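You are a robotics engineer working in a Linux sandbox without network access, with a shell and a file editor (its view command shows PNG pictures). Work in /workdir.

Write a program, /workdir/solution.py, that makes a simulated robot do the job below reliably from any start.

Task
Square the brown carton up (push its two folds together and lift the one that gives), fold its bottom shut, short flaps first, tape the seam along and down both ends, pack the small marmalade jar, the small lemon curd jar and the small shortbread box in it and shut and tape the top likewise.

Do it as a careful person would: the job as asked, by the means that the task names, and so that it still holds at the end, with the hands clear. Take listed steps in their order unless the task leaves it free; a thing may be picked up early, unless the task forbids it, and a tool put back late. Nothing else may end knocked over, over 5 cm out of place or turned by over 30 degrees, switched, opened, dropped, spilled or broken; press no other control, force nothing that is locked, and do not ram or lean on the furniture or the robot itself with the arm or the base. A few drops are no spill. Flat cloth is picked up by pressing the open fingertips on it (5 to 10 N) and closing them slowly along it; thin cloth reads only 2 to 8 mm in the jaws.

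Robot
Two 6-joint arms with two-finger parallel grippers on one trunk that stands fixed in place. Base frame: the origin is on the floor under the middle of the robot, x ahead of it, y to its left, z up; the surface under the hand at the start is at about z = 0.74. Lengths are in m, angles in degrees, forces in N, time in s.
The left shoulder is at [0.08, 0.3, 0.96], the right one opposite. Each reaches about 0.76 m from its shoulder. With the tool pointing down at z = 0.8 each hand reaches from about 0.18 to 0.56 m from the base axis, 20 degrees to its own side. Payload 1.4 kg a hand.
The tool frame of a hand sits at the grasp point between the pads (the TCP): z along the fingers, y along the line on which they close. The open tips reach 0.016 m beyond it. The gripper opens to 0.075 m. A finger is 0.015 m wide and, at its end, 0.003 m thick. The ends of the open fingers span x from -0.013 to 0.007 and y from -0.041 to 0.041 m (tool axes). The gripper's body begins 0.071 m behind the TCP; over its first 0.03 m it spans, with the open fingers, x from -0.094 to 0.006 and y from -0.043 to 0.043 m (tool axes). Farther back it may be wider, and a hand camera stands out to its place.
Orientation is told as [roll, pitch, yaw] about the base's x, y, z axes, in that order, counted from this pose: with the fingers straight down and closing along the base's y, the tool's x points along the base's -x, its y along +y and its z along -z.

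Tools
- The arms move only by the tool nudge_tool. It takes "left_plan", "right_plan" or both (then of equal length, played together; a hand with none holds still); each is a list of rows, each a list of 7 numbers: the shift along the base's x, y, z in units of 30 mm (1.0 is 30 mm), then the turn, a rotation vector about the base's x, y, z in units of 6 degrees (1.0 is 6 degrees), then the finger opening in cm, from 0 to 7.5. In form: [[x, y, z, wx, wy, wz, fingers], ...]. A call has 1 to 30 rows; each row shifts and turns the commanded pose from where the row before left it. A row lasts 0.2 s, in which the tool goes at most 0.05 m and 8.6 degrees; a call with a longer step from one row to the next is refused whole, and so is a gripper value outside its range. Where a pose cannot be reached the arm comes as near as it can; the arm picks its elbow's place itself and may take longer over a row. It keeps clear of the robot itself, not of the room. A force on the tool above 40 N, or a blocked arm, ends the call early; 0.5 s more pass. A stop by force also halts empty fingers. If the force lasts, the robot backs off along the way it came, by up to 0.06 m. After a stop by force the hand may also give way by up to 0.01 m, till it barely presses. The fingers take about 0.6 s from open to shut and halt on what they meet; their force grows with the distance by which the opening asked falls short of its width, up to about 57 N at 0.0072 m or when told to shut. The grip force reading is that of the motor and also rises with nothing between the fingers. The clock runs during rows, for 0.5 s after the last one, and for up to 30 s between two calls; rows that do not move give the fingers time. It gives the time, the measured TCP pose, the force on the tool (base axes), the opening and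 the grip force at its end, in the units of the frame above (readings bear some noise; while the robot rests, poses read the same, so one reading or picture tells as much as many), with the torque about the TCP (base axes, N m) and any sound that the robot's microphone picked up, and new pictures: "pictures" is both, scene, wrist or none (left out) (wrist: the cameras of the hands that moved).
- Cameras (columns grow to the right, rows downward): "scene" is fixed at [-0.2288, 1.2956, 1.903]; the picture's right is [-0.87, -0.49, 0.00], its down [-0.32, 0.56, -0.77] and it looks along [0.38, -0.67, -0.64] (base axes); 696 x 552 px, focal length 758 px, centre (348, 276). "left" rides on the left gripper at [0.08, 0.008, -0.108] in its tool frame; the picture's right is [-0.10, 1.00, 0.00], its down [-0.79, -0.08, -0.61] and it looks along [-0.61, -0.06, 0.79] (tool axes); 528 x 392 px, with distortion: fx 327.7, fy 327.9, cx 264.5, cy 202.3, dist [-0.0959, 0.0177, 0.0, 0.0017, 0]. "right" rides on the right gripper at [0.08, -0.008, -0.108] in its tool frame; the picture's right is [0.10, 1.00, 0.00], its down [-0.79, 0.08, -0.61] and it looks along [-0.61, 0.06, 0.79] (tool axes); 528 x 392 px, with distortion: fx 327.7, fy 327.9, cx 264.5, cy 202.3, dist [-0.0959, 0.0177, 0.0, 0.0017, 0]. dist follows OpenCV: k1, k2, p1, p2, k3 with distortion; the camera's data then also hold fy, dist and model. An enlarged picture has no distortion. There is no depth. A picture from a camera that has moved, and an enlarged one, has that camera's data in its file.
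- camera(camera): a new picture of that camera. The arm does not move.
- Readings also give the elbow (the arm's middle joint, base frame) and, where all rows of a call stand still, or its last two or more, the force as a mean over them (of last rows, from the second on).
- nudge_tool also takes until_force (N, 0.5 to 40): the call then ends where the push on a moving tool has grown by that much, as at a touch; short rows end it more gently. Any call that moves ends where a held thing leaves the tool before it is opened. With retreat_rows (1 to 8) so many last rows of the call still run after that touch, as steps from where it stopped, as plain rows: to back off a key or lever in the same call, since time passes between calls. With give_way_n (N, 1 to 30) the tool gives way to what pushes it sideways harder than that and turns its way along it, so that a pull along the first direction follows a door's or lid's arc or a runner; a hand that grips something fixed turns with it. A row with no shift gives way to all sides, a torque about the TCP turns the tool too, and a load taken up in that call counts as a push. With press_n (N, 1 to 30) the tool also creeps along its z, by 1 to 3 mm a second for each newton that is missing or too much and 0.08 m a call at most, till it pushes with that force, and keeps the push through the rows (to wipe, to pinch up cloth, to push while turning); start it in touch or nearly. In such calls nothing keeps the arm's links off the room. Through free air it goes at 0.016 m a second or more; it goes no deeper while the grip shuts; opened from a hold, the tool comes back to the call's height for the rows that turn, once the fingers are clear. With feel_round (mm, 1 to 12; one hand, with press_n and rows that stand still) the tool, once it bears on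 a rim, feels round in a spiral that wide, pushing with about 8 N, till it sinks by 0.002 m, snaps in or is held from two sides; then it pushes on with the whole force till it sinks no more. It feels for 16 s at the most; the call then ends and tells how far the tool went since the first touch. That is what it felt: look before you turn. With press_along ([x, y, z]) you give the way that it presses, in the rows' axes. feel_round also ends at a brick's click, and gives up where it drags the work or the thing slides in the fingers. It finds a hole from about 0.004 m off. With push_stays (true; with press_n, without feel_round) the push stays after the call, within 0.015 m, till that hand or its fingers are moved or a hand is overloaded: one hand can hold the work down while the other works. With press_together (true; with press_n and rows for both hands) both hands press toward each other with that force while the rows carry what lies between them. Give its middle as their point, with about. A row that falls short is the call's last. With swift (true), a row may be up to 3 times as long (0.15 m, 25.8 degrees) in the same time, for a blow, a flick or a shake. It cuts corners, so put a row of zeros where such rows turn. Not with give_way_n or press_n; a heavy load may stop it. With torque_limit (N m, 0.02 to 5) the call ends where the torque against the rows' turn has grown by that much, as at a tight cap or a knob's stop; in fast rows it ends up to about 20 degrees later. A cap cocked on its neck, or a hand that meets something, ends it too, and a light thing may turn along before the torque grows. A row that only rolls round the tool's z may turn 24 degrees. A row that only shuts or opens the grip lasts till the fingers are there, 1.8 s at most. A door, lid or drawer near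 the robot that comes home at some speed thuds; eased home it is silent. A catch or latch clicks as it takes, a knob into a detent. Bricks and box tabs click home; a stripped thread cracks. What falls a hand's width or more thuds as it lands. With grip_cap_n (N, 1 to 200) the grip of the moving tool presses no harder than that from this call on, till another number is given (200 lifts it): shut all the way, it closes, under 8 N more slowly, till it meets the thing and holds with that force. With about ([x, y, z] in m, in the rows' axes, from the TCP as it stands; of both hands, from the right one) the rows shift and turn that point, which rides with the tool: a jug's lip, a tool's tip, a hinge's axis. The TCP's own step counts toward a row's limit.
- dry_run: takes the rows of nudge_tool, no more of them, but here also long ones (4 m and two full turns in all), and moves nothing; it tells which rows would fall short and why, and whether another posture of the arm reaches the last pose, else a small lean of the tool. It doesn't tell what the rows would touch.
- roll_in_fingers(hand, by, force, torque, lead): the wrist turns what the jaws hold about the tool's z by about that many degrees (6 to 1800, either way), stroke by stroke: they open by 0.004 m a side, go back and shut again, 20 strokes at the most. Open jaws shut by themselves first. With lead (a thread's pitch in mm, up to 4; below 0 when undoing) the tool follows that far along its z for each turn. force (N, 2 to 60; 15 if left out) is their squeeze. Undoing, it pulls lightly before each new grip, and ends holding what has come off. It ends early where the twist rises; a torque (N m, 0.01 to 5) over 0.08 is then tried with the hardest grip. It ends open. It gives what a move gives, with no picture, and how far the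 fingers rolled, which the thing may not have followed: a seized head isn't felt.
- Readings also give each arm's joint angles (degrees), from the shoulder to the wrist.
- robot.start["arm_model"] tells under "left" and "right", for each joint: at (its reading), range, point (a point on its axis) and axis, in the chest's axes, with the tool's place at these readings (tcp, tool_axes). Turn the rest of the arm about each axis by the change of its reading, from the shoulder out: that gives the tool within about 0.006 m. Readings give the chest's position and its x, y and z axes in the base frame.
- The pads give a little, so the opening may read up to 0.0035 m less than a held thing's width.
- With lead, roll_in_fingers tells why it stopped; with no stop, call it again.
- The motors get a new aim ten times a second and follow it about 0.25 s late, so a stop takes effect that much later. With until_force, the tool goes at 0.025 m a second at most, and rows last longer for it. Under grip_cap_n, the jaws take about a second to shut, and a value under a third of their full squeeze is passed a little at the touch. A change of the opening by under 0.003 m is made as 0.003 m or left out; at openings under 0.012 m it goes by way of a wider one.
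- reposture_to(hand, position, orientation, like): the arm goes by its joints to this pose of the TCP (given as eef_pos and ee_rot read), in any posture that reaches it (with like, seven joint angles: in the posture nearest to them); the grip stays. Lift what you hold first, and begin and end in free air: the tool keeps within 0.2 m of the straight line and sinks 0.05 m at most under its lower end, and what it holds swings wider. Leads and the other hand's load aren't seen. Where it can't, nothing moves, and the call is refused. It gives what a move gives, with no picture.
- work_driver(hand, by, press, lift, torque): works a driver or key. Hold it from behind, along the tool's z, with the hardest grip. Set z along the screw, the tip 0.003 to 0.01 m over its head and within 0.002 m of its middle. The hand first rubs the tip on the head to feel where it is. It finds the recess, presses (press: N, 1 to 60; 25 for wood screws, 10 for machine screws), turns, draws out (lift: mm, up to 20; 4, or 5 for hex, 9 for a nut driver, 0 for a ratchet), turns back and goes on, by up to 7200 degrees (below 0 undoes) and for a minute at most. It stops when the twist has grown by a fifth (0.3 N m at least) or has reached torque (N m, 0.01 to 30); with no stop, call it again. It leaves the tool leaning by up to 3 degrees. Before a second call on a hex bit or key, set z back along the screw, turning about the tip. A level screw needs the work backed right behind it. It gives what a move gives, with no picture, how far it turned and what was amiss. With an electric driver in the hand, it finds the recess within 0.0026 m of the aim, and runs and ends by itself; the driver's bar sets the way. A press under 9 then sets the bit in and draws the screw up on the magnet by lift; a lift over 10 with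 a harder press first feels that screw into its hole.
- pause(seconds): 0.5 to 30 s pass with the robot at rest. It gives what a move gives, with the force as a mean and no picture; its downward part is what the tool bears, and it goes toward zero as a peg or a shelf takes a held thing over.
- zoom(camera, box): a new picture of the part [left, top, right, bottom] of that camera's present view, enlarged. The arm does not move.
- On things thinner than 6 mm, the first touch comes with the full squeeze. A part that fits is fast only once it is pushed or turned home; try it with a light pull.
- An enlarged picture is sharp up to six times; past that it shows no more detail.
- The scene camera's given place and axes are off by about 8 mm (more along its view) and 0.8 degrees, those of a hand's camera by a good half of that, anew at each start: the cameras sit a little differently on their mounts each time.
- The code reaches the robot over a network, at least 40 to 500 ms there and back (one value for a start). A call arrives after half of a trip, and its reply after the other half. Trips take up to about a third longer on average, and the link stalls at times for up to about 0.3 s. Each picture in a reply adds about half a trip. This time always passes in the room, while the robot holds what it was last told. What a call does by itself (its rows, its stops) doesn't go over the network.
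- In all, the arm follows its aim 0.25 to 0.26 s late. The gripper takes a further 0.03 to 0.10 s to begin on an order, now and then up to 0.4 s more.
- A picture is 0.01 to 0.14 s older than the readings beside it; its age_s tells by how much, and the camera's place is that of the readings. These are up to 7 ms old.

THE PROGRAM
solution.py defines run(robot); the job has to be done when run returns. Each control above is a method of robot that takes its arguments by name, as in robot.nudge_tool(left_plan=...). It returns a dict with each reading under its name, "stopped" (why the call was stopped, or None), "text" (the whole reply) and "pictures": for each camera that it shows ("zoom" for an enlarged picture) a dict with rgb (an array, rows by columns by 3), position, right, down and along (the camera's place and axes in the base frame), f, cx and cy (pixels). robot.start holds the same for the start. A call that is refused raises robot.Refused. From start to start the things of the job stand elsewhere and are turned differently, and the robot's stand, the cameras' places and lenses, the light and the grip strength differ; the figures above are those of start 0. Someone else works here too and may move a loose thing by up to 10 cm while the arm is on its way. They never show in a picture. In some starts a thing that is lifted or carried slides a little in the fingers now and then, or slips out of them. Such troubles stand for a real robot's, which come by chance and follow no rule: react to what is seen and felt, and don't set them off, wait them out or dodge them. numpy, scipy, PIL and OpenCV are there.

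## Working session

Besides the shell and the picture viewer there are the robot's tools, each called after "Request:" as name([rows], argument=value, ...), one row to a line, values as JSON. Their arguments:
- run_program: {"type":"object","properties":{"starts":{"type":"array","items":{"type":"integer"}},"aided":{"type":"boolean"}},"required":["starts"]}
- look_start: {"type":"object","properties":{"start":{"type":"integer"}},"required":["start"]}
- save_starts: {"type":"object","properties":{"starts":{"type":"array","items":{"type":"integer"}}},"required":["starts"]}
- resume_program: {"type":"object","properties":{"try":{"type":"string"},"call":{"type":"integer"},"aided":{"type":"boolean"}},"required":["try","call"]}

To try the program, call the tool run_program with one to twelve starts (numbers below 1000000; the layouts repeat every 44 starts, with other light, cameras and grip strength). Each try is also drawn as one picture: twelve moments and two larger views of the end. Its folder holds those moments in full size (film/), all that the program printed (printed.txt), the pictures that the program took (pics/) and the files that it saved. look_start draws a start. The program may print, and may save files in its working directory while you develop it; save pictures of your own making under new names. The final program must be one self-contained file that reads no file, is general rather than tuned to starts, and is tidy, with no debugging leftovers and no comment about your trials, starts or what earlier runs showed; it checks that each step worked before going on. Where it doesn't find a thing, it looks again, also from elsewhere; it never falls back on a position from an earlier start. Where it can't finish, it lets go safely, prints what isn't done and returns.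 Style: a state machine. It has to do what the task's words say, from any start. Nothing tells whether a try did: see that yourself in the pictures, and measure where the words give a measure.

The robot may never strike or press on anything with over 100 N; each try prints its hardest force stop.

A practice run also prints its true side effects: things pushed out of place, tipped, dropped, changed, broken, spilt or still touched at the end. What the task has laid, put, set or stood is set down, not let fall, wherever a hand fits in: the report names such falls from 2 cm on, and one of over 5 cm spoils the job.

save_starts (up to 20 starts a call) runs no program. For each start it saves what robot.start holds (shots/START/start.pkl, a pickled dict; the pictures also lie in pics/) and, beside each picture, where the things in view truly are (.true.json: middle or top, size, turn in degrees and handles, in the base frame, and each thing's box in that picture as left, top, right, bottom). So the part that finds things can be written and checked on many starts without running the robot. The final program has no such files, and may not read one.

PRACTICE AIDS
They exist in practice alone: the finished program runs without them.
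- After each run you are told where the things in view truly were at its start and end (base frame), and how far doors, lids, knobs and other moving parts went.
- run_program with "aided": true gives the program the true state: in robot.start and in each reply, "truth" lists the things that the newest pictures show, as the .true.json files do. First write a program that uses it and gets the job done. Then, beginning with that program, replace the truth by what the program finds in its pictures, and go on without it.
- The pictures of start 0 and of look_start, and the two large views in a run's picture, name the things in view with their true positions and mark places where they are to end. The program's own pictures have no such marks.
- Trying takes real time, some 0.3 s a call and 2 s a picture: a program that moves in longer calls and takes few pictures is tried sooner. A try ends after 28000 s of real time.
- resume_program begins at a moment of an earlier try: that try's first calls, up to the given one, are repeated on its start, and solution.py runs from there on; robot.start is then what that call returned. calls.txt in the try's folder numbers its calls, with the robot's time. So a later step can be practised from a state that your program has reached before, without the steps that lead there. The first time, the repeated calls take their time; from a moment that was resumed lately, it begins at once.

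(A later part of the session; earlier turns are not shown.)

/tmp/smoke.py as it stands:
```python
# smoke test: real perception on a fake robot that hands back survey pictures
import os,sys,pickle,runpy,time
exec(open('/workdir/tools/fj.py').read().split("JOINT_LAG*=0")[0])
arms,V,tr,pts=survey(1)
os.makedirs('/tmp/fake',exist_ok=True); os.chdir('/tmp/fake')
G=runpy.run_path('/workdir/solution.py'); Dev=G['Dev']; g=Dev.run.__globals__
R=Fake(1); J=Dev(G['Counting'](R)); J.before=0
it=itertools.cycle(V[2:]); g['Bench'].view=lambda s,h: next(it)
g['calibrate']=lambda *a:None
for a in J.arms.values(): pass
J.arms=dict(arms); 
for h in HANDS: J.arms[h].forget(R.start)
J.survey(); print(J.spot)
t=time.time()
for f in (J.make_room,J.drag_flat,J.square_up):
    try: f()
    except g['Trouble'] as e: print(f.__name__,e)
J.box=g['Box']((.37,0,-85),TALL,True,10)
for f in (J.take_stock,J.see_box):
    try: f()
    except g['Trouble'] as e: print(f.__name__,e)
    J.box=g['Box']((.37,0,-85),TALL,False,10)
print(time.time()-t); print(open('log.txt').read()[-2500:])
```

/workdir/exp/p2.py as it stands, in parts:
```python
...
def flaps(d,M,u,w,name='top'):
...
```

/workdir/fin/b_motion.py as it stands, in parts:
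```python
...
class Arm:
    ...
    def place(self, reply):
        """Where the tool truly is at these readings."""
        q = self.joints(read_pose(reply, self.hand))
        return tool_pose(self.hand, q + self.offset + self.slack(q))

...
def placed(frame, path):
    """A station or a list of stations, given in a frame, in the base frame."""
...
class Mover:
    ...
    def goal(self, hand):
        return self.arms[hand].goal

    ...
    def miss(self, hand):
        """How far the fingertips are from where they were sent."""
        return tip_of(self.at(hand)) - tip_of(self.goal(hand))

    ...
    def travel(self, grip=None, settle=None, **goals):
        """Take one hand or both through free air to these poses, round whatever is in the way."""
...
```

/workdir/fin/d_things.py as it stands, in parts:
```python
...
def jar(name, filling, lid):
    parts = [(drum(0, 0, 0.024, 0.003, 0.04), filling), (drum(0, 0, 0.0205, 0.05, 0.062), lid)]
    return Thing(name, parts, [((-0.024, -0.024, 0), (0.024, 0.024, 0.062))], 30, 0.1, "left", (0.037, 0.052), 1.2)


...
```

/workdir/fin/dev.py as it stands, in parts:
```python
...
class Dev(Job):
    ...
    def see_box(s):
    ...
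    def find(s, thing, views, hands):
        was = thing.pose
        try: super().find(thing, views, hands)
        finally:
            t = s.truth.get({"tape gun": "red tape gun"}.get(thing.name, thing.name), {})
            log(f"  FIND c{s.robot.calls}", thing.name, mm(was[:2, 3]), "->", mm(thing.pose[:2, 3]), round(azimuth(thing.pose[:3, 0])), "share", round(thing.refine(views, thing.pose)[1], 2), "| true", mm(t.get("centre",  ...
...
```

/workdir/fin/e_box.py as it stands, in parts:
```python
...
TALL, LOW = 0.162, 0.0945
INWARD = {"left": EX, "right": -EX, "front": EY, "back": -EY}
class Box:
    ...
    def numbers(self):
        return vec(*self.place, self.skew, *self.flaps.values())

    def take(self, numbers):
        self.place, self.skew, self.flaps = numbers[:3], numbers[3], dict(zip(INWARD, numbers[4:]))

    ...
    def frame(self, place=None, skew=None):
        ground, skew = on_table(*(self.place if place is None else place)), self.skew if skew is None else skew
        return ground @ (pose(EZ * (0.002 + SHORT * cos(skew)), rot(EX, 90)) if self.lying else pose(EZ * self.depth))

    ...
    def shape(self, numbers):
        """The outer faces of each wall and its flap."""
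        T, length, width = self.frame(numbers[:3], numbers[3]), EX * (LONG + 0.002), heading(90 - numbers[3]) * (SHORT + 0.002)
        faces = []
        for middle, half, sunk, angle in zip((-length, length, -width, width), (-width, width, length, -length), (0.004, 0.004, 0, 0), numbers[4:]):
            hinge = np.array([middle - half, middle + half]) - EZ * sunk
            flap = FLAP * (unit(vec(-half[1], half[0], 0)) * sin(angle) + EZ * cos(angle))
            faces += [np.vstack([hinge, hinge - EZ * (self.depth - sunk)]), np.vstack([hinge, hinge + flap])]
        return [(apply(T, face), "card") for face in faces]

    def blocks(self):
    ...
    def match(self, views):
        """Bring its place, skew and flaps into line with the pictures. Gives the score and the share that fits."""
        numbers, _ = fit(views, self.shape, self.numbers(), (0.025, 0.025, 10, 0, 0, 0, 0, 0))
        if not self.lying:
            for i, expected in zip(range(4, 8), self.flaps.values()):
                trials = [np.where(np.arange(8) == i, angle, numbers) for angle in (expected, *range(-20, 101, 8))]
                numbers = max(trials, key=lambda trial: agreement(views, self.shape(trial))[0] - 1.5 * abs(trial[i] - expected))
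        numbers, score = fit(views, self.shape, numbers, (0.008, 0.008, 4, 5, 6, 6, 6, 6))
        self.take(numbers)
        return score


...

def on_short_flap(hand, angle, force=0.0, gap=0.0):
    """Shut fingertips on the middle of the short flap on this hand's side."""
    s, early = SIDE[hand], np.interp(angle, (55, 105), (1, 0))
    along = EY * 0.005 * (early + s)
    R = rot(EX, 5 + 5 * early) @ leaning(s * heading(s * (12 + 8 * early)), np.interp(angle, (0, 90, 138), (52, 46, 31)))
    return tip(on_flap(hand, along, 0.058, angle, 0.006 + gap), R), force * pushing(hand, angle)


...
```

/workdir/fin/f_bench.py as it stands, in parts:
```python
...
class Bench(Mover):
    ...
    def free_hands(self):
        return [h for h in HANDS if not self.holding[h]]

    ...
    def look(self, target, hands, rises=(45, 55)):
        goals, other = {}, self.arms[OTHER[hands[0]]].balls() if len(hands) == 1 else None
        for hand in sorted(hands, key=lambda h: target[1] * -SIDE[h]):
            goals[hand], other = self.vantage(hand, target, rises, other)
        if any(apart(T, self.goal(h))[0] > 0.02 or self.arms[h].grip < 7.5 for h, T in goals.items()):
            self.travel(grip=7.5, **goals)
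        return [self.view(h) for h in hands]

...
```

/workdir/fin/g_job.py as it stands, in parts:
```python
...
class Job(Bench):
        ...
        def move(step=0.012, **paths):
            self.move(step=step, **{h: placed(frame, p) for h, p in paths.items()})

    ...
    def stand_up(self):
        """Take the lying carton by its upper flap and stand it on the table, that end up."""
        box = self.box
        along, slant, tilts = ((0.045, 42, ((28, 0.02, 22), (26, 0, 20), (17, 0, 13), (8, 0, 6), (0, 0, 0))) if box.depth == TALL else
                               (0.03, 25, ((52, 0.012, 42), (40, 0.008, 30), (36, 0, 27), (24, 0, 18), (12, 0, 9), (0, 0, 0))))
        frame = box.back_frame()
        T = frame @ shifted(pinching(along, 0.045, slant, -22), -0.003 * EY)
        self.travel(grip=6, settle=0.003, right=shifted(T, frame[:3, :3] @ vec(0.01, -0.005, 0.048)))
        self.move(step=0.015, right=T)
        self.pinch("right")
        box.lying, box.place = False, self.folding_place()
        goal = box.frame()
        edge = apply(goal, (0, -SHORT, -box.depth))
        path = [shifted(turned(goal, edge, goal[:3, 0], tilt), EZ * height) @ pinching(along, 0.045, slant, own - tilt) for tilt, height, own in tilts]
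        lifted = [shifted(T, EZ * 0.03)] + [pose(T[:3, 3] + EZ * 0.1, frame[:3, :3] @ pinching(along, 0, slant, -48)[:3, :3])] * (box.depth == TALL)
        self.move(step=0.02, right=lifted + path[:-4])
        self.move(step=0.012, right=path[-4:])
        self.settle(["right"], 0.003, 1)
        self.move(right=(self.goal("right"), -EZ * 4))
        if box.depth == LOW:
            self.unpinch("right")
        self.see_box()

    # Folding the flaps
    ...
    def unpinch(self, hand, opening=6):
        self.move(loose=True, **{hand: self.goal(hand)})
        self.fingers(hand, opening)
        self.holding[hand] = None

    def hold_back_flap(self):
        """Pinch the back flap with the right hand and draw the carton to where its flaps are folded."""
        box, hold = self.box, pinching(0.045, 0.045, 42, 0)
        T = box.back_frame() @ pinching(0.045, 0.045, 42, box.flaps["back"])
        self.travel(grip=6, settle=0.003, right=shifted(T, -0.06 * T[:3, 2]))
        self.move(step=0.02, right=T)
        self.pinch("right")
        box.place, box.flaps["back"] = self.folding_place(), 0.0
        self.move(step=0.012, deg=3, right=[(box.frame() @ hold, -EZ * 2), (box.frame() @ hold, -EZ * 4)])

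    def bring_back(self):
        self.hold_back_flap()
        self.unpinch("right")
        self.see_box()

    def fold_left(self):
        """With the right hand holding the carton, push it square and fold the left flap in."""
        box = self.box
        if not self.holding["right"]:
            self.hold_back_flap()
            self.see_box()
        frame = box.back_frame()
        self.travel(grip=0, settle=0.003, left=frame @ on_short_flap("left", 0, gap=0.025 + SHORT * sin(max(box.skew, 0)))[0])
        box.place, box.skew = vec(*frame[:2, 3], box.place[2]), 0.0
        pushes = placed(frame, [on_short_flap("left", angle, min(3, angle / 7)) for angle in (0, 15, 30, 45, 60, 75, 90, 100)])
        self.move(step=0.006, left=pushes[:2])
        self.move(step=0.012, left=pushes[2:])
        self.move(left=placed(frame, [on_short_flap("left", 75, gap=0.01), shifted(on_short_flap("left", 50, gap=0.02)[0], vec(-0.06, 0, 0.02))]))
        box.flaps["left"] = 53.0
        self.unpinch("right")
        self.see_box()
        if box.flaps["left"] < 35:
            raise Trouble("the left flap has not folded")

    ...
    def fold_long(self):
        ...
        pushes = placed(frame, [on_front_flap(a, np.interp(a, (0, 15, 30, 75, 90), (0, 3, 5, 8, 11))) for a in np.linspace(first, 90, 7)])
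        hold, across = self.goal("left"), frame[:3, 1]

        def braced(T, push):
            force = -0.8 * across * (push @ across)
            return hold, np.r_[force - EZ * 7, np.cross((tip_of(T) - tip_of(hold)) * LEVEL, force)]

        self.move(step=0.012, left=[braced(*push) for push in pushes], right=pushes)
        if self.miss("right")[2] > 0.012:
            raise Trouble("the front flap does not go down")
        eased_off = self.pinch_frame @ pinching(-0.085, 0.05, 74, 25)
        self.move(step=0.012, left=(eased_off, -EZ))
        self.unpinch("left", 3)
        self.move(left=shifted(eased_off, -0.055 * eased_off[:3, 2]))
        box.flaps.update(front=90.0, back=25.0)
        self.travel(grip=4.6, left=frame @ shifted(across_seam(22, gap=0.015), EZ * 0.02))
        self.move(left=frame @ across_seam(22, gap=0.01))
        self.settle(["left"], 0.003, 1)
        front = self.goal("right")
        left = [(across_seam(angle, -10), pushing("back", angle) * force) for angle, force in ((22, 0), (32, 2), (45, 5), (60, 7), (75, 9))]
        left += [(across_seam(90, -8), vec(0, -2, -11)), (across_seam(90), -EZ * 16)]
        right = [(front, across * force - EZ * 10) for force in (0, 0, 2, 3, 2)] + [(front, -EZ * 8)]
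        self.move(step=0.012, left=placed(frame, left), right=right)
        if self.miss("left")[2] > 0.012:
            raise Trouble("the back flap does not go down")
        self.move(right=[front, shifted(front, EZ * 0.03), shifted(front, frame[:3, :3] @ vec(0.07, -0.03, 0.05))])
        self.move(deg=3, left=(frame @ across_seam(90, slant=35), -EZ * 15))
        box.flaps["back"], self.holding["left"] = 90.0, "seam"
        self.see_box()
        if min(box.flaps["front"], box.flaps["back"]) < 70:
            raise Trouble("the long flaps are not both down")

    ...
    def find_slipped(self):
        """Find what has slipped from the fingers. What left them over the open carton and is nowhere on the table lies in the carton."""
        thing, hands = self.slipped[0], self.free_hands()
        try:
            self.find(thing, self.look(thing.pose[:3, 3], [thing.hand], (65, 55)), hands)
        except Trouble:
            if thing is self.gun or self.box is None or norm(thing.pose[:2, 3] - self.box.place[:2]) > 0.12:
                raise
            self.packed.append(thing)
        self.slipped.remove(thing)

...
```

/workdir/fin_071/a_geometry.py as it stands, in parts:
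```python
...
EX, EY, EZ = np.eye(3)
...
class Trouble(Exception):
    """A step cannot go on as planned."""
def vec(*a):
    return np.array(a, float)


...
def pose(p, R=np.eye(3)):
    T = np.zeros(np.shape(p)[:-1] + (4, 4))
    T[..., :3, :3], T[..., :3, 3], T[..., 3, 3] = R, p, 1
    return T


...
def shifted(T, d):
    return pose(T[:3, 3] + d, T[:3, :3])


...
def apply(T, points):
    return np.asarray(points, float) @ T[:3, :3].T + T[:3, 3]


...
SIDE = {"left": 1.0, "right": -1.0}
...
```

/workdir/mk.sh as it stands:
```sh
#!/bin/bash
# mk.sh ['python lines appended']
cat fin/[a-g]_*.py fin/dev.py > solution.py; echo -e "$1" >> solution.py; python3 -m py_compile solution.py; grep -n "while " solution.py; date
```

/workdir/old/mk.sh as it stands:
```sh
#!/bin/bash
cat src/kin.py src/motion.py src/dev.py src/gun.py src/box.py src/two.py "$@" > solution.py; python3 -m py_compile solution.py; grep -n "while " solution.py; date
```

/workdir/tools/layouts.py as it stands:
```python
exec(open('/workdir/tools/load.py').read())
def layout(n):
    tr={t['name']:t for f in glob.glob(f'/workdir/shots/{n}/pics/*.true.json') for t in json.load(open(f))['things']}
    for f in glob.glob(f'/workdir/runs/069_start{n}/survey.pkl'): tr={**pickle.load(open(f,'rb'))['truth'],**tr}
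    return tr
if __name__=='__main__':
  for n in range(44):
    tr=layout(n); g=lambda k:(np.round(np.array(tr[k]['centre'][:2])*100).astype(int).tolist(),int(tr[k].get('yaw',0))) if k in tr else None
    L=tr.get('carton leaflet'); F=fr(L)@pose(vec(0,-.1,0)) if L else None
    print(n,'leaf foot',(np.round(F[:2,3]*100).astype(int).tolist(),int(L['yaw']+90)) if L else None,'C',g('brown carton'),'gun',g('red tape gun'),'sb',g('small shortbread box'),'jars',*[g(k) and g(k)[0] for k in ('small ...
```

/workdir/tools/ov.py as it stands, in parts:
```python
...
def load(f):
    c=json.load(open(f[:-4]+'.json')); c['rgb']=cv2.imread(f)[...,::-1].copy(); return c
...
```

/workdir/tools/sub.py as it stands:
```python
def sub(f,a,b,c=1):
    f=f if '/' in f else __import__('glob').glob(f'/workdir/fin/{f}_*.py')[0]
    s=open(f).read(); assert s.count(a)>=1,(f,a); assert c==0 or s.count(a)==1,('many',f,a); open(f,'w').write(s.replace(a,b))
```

```bash
cd /workdir; cat > /tmp/e2.py <<'EOF'
exec(open('/workdir/tools/sub.py').read())
sub('e','''        """The outer faces of each wall and its flap."""''','''        """The outer faces of each wall and its flap, and the floor unless one can see through."""''')
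sub('e','''        return [(apply(T, face), "card") for face in faces]
''','''        floor = [np.vstack([faces[0][2:], faces[2][2:]])] * (self.depth == LOW or not self.lying)
        return [(apply(T, face), "card") for face in faces + floor]
''')
sub('e','- 1.5 * abs(trial[i] - expected)','- 4 * abs(trial[i] - expected)')
sub('e','''def on_short_flap(hand, angle, force=0.0, gap=0.0):
    """Shut fingertips on the middle of the short flap on this hand's side."""
    s, early = SIDE[hand], np.interp(angle, (55, 105), (1, 0))
    along = EY * 0.005 * (early + s)
''','''def on_short_flap(hand, angle, force=0.0, gap=0.0, along=0.0):
    """Shut fingertips on the short flap on this hand's side, so far from its middle toward the back wall."""
    s, early = SIDE[hand], np.interp(angle, (55, 105), (1, 0))
    along = EY * (along - 0.005 * (1 - early))
''')
sub('g','''        """With the right hand holding the carton, push it square and fold the left flap in."""''',
'''        """With the right hand holding the back flap, fold the left one in. A push far from the held wall would only shear the tube."""''')
s=open('/workdir/fin/g_job.py').read()
a=s.index('        self.travel(grip=0, settle=0.003, left=frame @ on_short_flap("left", 0, gap=0.025'); b=s.index('        box.flaps["left"] = 53.0')
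s=s[:a]+'''        along = (0.052 if box.depth == TALL else 0.04) + (0, 0.006, -0.008, 0.003, -0.004)[self.setbacks["fold_left"]]

        def finger(angle, force=0.0, gap=0.0):
            return placed(frame, on_short_flap("left", angle, force, gap, along))

        self.travel(grip=0, settle=0.002, left=finger(0, gap=0.02)[0])
        box.place, box.skew = vec(*frame[:2, 3], box.place[2]), 0.0
        self.move(step=0.01, left=[finger(angle, min(4, angle / 5)) for angle in (0, 15, 30, 45, 60, 75, 90, 100)])
        self.move(left=[finger(75, gap=0.01), shifted(finger(50, gap=0.02)[0], frame[:3, :3] @ vec(-0.06, 0, 0.02))])
'''+s[b:]
open('/workdir/fin/g_job.py','w').write(s)
sub('g','''        self.move(right=(self.goal("right"), -EZ * 4))
        if box.depth == LOW:
            self.unpinch("right")
        self.see_box()
''','''        if box.depth == TALL:
            self.plant()
        else:
            self.move(right=(self.goal("right"), -EZ * 4))
            self.unpinch("right")
        self.see_box()
''')
sub('g','''    def hold_back_flap(self):''','''    def plant(self):
        """Press the held carton down and draw it a little nearer, so that its front wall bears on the table too."""
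        T, across = self.goal("right"), self.box.frame()[:3, 1]
        self.move(step=0.003, right=[(T, -EZ * 7), (shifted(T, -across * 0.006), -across * 2 - EZ * 7)])

    def hold_back_flap(self):''')
sub('g','''            self.hold_back_flap()
''','''            self.hold_back_flap()
            self.plant()
''')
sub('g','''        if self.miss("right")[2] > 0.012:
            raise Trouble("the front''','''        if abs(self.miss("right")[2]) > 0.014:
            raise Trouble("the front''')
sub('g','''        if self.miss("left")[2] > 0.012:
            raise Trouble("the back''','''        if abs(self.miss("left")[2]) > 0.014:
            raise Trouble("the back''')
sub('g','''        thing, hands = self.slipped[0], self.free_hands()
        try:
            self.find(thing, self.look(thing.pose[:3, 3], [thing.hand], (65, 55)), hands)
''','''        thing = self.slipped[0]
        try:
            self.find(thing, self.look(thing.pose[:3, 3], [thing.hand], (50,)), [thing.hand])
''')
sub('d','(0.037, 0.052)','(0.037, 0.048)')
EOF
python3 /tmp/e2.py; sed -n '/def hold_back_flap/,/def fold_left/p' fin/g_job.py; timeout 300 python3 tools/flapdata.py;  python3 - <<'EOF'
import pickle,numpy as np
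A,out=pickle.load(open('/tmp/flaps.pkl','rb'))
for i,name in enumerate('lrfb'):
    bad=[]
    for run,n,k,fl,S in out:
        j=np.argmax(S[i]-4*np.abs(A-min(fl[i],90)))
        if abs(A[j]-min(fl[i],90))>15 and not (fl[i]>85 and A[j]>80): bad.append(f'{run[:3]}.{run[9:]}.{n}:{fl[i]:.0f}>{A[j]}')
    print(name,bad)
EOF
```

```text
    def hold_back_flap(self):
        """Pinch the back flap with the right hand and draw the carton to where its flaps are folded."""
        box, hold = self.box, pinching(0.045, 0.045, 42, 0)
        T = box.back_frame() @ pinching(0.045, 0.045, 42, box.flaps["back"])
        self.travel(grip=6, settle=0.003, right=shifted(T, -0.06 * T[:3, 2]))
        self.move(step=0.02, right=T)
        self.pinch("right")
        box.place, box.flaps["back"] = self.folding_place(), 0.0
        self.move(step=0.012, deg=3, right=[(box.frame() @ hold, -EZ * 2), (box.frame() @ hold, -EZ * 4)])

    def bring_back(self):
        self.hold_back_flap()
        self.unpinch("right")
        self.see_box()

    def fold_left(self):
l []
r []
f ['072.4.185:-1>30', '072.4.192:-1>-24']
b ['072.20.189:1>-24', '072.20.212:0>-18', '072.20.235:0>-18', '072.4.105:1>-18', '072.4.235:22>42']
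```

```bash
cd /workdir; python3 - <<'EOF'
exec(open('/workdir/tools/sub.py').read())
sub('e','dict(zip(INWARD, numbers[4:]))','dict(zip(INWARD, np.maximum(numbers[4:], 0)))')
sub('e','(0.004, 0.004, 0, 0), numbers[4:]):','(0.004, 0.004, 0, 0), np.maximum(numbers[4:], 0)):')
sub('e','*range(-20, 101, 8))','*range(0, 101, 8))')
EOF
./mk.sh >/dev/null; python3 tools/fj.py 10 34 2>&1 | cut -c1-300; python3 /tmp/smoke.py 2>&1 | tail -2
```

```text
== start 10
   square_up 37s [  0.37   0.06 -90.  ] right tape gun -4@square_up:1468 right tape gun -4@square_up:1470
Done.
10 spot 0.7 t 857 calls 357 pics 94 cpu 14 
== start 34
   stand_up 17s [  0.37   0.   -85.  ] right trunk -13@stand_up:1499 right trunk -6@stand_up:1500
Done.
34 spot 0.52 t 859 calls 348 pics 93 cpu 14 
  BOX c32 exp[370, 0][-85, 10, 0, 0, 0, 0] est[228, -191][-162, 11, 0, 0, 5, 0]  sc[0.88] 0s | no truth
```

Request:
run_program(starts=[10,4,20,34], aided=true)

```text
start 10: the program ran to its end; ended at 381 s after 198 calls; force stops 0; side effects: none; picture: runs/074_start10/film.png
truly, at the start (base frame, m): brown carton middle [0.44, 0.08, 0.742], turned -89.0 degrees; small marmalade jar middle [0.542, 0.333, 0.771], turned -133.0 degrees; brown carton inside top [0.4, 0.079, 0.813], turned -89.0 degrees; small lemon curd jar middle [0.637, -0.038, 0.771], turned 111.0 degrees; small shortbread box middle [0.524, -0.236, 0.76], turned 161.0 degrees; brown carton left bottom flap middle [0.362, 0.108, 0.748], turned to 0.0 degrees (shut 90.0, open 0.0); brown carton front bottom flap middle [0.358, 0.078, 0.742], turned to 0.0 degrees (shut 90.0, open 0.0); brown carton left wall middle [0.439, 0.11, 0.748], turned to 2.0 degrees (shut 90.0, open 0.0); brown carton left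 top flap middle [0.516, 0.111, 0.748], turned to 0.0 degrees (shut 90.0, open 0.0); brown carton back bottom flap middle [0.361, -0.062, 0.751], turned to 0.0 degrees (shut 90.0, open 0.0); brown carton front top flap middle [0.521, 0.081, 0.742], turned to 0.0 degrees (shut 90.0, open 0.0); brown carton back wall middle [0.442, -0.06, 0.751], turned to 178.0 degrees (shut 90.0, open 0.0); brown carton right bottom flap middle [0.366, -0.092, 0.744], turned to -0.0 degrees (shut 90.0, open 0.0); brown carton right wall middle [0.443, -0.09, 0.744], turned to 2.0 degrees (shut 90.0, open 0.0); red tape gun middle [0.561, -0.406, 0.769], turned 3.0 degrees; brown carton back top flap middle [0.524, -0.058, 0.751], turned to 0.0 degrees (shut 90.0, open 0.0)
truly, at the end (base frame, m): brown carton middle [0.346, -0.075, 0.856], turned 0.0 degrees; small marmalade jar middle [0.542, 0.333, 0.771], turned -133.0 degrees; brown carton inside top [0.346, -0.003, 0.896], turned 0.0 degrees; small lemon curd jar middle [0.637, -0.038, 0.771], turned 111.0 degrees; small shortbread box middle [0.506, -0.411, 0.76], turned -118.0 degrees; red tape gun middle [0.369, -0.424, 0.769], turned 71.0 degrees; brown carton back wall middle [0.351, 0.069, 0.856], turned to 92.2 degrees (shut 90.0, open 0.0); brown carton back bottom flap middle [0.351, 0.033, 0.902], turned to 89.9 degrees (shut 90.0, open 0.0); brown carton front bottom flap middle [0.346, -0.039, 0.902], turned to 90.3 degrees (shut 90.0, open 0.0); brown carton back top flap middle [0.351, 0.069, 0.775], turned to 0.6 degrees (shut 90.0, open 0.0); brown carton left bottom flap middle [0.282, -0.004, 0.896], turned to 94.0 degrees (shut 90.0, open 0.0); brown carton left wall middle [0.247, -0.002, 0.856], turned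 to 87.8 degrees (shut 90.0, open 0.0); brown carton right bottom flap middle [0.415, -0.002, 0.898], turned to 90.0 degrees (shut 90.0, open 0.0); brown carton left top flap middle [0.247, -0.002, 0.779], turned to 0.0 degrees (shut 90.0, open 0.0)
truly, parts that move: brown carton left bottom flap turns from 90 (shut) to 0 (open) degrees: 0 at the start, 0 to 165.5 on the way, 94 at the end; brown carton front bottom flap turns from 90 (shut) to 0 (open) degrees: 0 at the start, -1.5 to 90.4 on the way, 90.3 at the end; brown carton left wall turns from 90 (shut) to 0 (open) degrees: 2 at the start, 2 to 135 on the way, 87.8 at the end; brown carton left top flap turns from 90 (shut) to 0 (open) degrees: 0 at the start, 0 to 0 on the way, 0 at the end; brown carton back bottom flap turns from 90 (shut) to 0 (open) degrees: 0 at the start, -12.7 to 90 on the way, 89.9 at the end; brown carton front top flap turns from 90 (shut) to 0 (open) degrees: 0 at the start, -2.3 to 4 on the way, 0.9 at the end; brown carton back wall turns from 90 (shut) to 0 (open) degrees: 178 at the start, 45 to 178 on the way, 92.2 at the end; brown carton right bottom flap turns from 90 (shut) to 0 (open) degrees: -0 at the start, -0 to 104.3 on the way, 90 at the end
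fold_right: the left hand cannot reach [ 0.467 -0.013  0.923]
fold_right: the left hand cannot reach [ 0.468 -0.012  0.92 ]
fold_right: the left hand cannot reach [ 0.468 -0.012  0.92 ]
fold_right: the left hand cannot reach [ 0.468 -0.012  0.92 ]
fold_right: the left hand cannot reach [ 0.468 -0.013  0.922]
Not done: shut and tape the bottom; pack the shortbread box; pack the lemon curd jar; pack the marmalade jar; shut and tape the top; put the tape gun back

start 4: the program ran to its end; ended at 1359 s after 684 calls; force stops 0; side effects: none; picture: runs/074_start4/film.png
truly, at the start (base frame, m): small marmalade jar middle [0.59, 0.251, 0.771], turned 116.0 degrees; brown carton inside top [0.397, 0.168, 0.813], turned -120.0 degrees; small lemon curd jar middle [0.446, 0.413, 0.771], turned 69.0 degrees; small shortbread box middle [0.34, -0.199, 0.76], turned 159.0 degrees; brown carton right bottom flap middle [0.28, 0.039, 0.744], turned to -0.0 degrees (shut 90.0, open 0.0); brown carton right wall middle [0.347, 0.0, 0.744], turned to 2.0 degrees (shut 90.0, open 0.0); brown carton back bottom flap middle [0.291, 0.067, 0.751], turned to 0.0 degrees (shut 90.0, open 0.0); brown carton back wall middle [0.362, 0.027, 0.751], turned to 178.0 degrees (shut 90.0, open 0.0); brown carton right top flap middle [0.414, -0.038, 0.744], turned to -0.0 degrees (shut 90.0, open 0.0); brown carton left bottom flap middle [0.379, 0.213, 0.748], turned to 0.0 degrees (shut 90.0, open 0.0); brown carton back top flap middle [0.432, -0.014, 0.751], turned to 0.0 degrees (shut 90.0, open 0.0); brown carton front bottom flap middle [0.361, 0.189, 0.742], turned to 0.0 degrees (shut 90.0, open 0.0); brown carton left wall middle [0.447, 0.174, 0.748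], turned to 2.0 degrees (shut 90.0, open 0.0); brown carton front top flap middle [0.502, 0.108, 0.742], turned to 0.0 degrees (shut 90.0, open 0.0); brown carton left top flap middle [0.514, 0.136, 0.748], turned to 0.0 degrees (shut 90.0, open 0.0); red tape gun middle [0.425, -0.36, 0.769], turned 10.0 degrees
truly, at the end (base frame, m): brown carton middle [0.455, -0.022, 0.787], turned -69.0 degrees; small shortbread box middle [0.359, -0.033, 0.767], turned 112.0 degrees; brown carton left top flap middle [0.363, 0.015, 0.829], turned to 90.0 degrees (shut 90.0, open 0.0); brown carton back top flap middle [0.353, -0.058, 0.833], turned to 89.8 degrees (shut 90.0, open 0.0); brown carton right top flap middle [0.412, -0.108, 0.828], turned to 92.3 degrees (shut 90.0, open 0.0); brown carton left wall middle [0.35, 0.049, 0.787], turned to 91.1 degrees (shut 90.0, open 0.0); brown carton back wall middle [0.319, -0.071, 0.787], turned to 88.9 degrees (shut 90.0, open 0.0); brown carton front top flap middle [0.421, -0.035, 0.833], turned to 90.3 degrees (shut 90.0, open 0.0); brown carton right wall middle [0.424, -0.142, 0.787], turned to 91.1 degrees (shut 90.0, open 0.0); red tape gun middle [0.412, -0.4, 0.769], turned 67.0 degrees
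truly, parts that move: brown carton right bottom flap turns from 90 (shut) to 0 (open) degrees: -0 at the start, -0 to 111.2 on the way, 89.7 at the end; brown carton right wall turns from 90 (shut) to 0 (open) degrees: 2 at the start, 2 to 135 on the way, 91.1 at the end; brown carton back bottom flap turns from 90 (shut) to 0 (open) degrees: 0 at the start, -15.2 to 90.4 on the way, 90 at the end; brown carton back wall turns from 90 (shut) to 0 (open) degrees: 178 at the start, 45 to 178 on the way, 88.9 at the end; brown carton right top flap turns from 90 (shut) to 0 (open) degrees: -0 at the start, -1.5 to 165.8 on the way, 92.3 at the end; brown carton left bottom flap turns from 90 (shut) to 0 (open) degrees: 0 at the start, 0 to 166.6 on the way, 89.7 at the end; brown carton back top flap turns from 90 (shut) to 0 (open) degrees: 0 at the start, -12.2 to 90.4 on the way, 89.8 at the end; brown carton front bottom flap turns from 90 (shut) to 0 (open) degrees: 0 at the start, -1.5 to 90.4 on the way, 90 at the end
fold_long: the front flap does not go down
inspect_seam: a part of the seam is bare
inspect_seam: a part of the seam is bare
fold_left: the left flap has not folded
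fold_left: the left flap has not folded
inspect_seam: a part of the seam is bare
inspect_seam: a part of the seam is bare
stopped in inspect_seam

start 20: the program ran to its end; ended at 1188 s after 571 calls; force stops 0; side effects: none; picture: runs/074_start20/film.png
truly, at the start (base frame, m): brown carton middle [0.334, 0.076, 0.742], turned 14.0 degrees; small marmalade jar middle [0.594, 0.362, 0.771], turned -142.0 degrees; brown carton inside top [0.344, 0.037, 0.813], turned 14.0 degrees; small lemon curd jar middle [0.434, 0.258, 0.771], turned 128.0 degrees; small shortbread box middle [0.416, -0.138, 0.76], turned -28.0 degrees; brown carton left bottom flap middle [0.324, -0.007, 0.748], turned to 0.0 degrees (shut 90.0, open 0.0); brown carton front bottom flap middle [0.355, -0.003, 0.742], turned to 0.0 degrees (shut 90.0, open 0.0); brown carton left wall middle [0.305, 0.068, 0.748], turned to 2.0 degrees (shut 90.0, open 0.0); brown carton left top flap middle [0.286, 0.143, 0.748], turned to 0.0 degrees (shut 90.0, open 0.0); brown carton front top flap middle [0.314, 0.154, 0.742], turned to 0.0 degrees (shut 90.0, open 0.0); brown carton back bottom flap middle [0.49, 0.031, 0.751], turned to 0.0 degrees (shut 90.0, open 0.0); brown carton back wall middle [0.47, 0.11, 0.751], turned to 178.0 degrees (shut 90.0, open 0.0); brown carton right bottom flap middle [0.518, 0.043, 0.744], turned to -0.0 degrees (shut 90.0, open 0.0); brown carton back top flap middle [0.45, 0.189, 0.751], turned to 0.0 degrees (shut 90.0, open 0.0); brown carton right top flap middle [0.48, 0.193, 0.744], turned to -0.0 degrees (shut 90.0, open 0.0)
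truly, at the end (base frame, m): brown carton middle [0.457, -0.026, 0.787], turned -72.0 degrees; red tape gun middle [0.488, -0.418, 0.769], turned 4.0 degrees; brown carton right wall middle [0.42, -0.146, 0.787], turned to 89.0 degrees (shut 90.0, open 0.0); brown carton right top flap middle [0.408, -0.112, 0.829], turned to 90.3 degrees (shut 90.0, open 0.0); brown carton back top flap middle [0.355, -0.061, 0.833], turned to 90.0 degrees (shut 90.0, open 0.0); brown carton back wall middle [0.321, -0.071, 0.787], turned to 91.0 degrees (shut 90.0, open 0.0); brown carton left wall middle [0.358, 0.048, 0.787], turned to 89.0 degrees (shut 90.0, open 0.0); brown carton front top flap middle [0.423, -0.037, 0.833], turned to 90.1 degrees (shut 90.0, open 0.0); brown carton left top flap middle [0.369, 0.015, 0.829], turned to 89.8 degrees (shut 90.0, open 0.0)
truly, parts that move: brown carton left bottom flap turns from 90 (shut) to 0 (open) degrees: 0 at the start, 0 to 168.9 on the way, 89.7 at the end; brown carton front bottom flap turns from 90 (shut) to 0 (open) degrees: 0 at the start, -1.5 to 90.4 on the way, 90 at the end; brown carton left wall turns from 90 (shut) to 0 (open) degrees: 2 at the start, 2 to 135 on the way, 89 at the end; brown carton left top flap turns from 90 (shut) to 0 (open) degrees: 0 at the start, -1.3 to 105.6 on the way, 89.8 at the end; brown carton front top flap turns from 90 (shut) to 0 (open) degrees: 0 at the start, -1.7 to 90.4 on the way, 90.1 at the end; brown carton back bottom flap turns from 90 (shut) to 0 (open) degrees: 0 at the start, -15.8 to 90.3 on the way, 90 at the end; brown carton back wall turns from 90 (shut) to 0 (open) degrees: 178 at the start, 45 to 178 on the way, 91 at the end; brown carton right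 bottom flap turns from 90 (shut) to 0 (open) degrees: -0 at the start, -0.2 to 104.2 on the way, 89.7 at the end
fold_left: the left flap has not folded
Done.

start 34: the program ran to its end; ended at 314 s after 191 calls; force stops 0; side effects: none; picture: runs/074_start34/film.png
truly, at the start (base frame, m): brown carton middle [0.297, 0.253, 0.742], turned -78.0 degrees; small marmalade jar middle [0.447, 0.391, 0.771], turned -84.0 degrees; brown carton inside top [0.258, 0.245, 0.813], turned -78.0 degrees; small lemon curd jar middle [0.269, 0.426, 0.771], turned 154.0 degrees; small shortbread box middle [0.285, -0.059, 0.76], turned 86.0 degrees; brown carton back bottom flap middle [0.246, 0.099, 0.751], turned to 0.0 degrees (shut 90.0, open 0.0); brown carton back wall middle [0.326, 0.116, 0.751], turned to 178.0 degrees (shut 90.0, open 0.0); brown carton back top flap middle [0.405, 0.132, 0.751], turned to 0.0 degrees (shut 90.0, open 0.0); brown carton left wall middle [0.291, 0.282, 0.748], turned to 2.0 degrees (shut 90.0, open 0.0); brown carton left top flap middle [0.367, 0.298, 0.748], turned to 0.0 degrees (shut 90.0, open 0.0); brown carton left bottom flap middle [0.215, 0.266, 0.748], turned to 0.0 degrees (shut 90.0, open 0.0); brown carton front top flap middle [0.377, 0.269, 0.742], turned to 0.0 degrees (shut 90.0, open 0.0); brown carton front bottom flap middle [0.217, 0.236, 0.742], turned to 0.0 degrees (shut 90.0, open 0.0); carton leaflet middle [0.638, 0.051, 0.873], turned -97.0 degrees; red tape gun middle [0.361, -0.318, 0.769], turned 6.0 degrees
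truly, at the end (base frame, m): brown carton middle [0.325, -0.082, 0.856], turned -72.0 degrees; small marmalade jar middle [0.48, 0.392, 0.771], turned -79.0 degrees; brown carton inside top [0.393, -0.06, 0.896], turned -72.0 degrees; small lemon curd jar middle [0.269, 0.426, 0.771], turned 154.0 degrees; small shortbread box middle [0.482, -0.488, 0.76], turned 40.0 degrees; red tape gun middle [0.377, -0.5, 0.769], turned 60.0 degrees; brown carton right wall middle [0.425, -0.16, 0.856], turned to 88.1 degrees (shut 90.0, open 0.0); brown carton right bottom flap middle [0.415, -0.125, 0.899], turned to 88.3 degrees (shut 90.0, open 0.0); brown carton front bottom flap middle [0.352, -0.073, 0.924], turned to 53.2 degrees (shut 90.0, open 0.0); brown carton right top flap middle [0.425, -0.16, 0.779], turned to 0.0 degrees (shut 90.0, open 0.0); brown carton left wall middle [0.364, 0.035, 0.856], turned to 88.1 degrees (shut 90.0, open 0.0); brown carton front top flap middle [0.326, -0.082, 0.775], turned to 0.9 degrees (shut 90.0, open 0.0); brown carton left bottom flap middle [0.373, 0.0, 0.897], turned to 91.2 degrees (shut 90.0, open 0.0); brown carton back bottom flap middle [0.437, -0.051, 0.924], turned to 51.4 degrees (shut 90.0, open 0.0); brown carton left top flap middle [0.364, 0.035, 0.779], turned to 0.0 degrees (shut 90.0, open 0.0); brown carton back wall middle [0.463, -0.043, 0.856], turned to 91.9 degrees (shut 90.0, open 0.0)
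truly, parts that move: brown carton back bottom flap turns from 90 (shut) to 0 (open) degrees: 0 at the start, -15.7 to 89.8 on the way, 51.4 at the end; brown carton back wall turns from 90 (shut) to 0 (open) degrees: 178 at the start, 45 to 178 on the way, 91.9 at the end; brown carton back top flap turns from 90 (shut) to 0 (open) degrees: 0 at the start, -2.9 to 2 on the way, 0.5 at the end; brown carton left wall turns from 90 (shut) to 0 (open) degrees: 2 at the start, 2 to 135 on the way, 88.1 at the end; brown carton left top flap turns from 90 (shut) to 0 (open) degrees: 0 at the start, 0 to 0 on the way, 0 at the end; brown carton left bottom flap turns from 90 (shut) to 0 (open) degrees: 0 at the start, 0 to 168.6 on the way, 91.2 at the end; brown carton front top flap turns from 90 (shut) to 0 (open) degrees: 0 at the start, -1.4 to 3.1 on the way, 0.9 at the end; brown carton front bottom flap turns from 90 (shut) to 0 (open) degrees: 0 at the start, -1.5 to 90.4 on the way, 53.2 at the end
take_gun: stopped in row 3 (right hand): the held thing left the tool
take_gun: there is no room to move what has to be moved
take_gun: there is no room to move what has to be moved
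take_gun: there is no room to move what has to be moved
take_gun: there is no room to move what has to be moved
Not done: shut and tape the bottom; pack the shortbread box; pack the lemon curd jar; pack the marmalade jar; shut and tape the top; put the tape gun back
```

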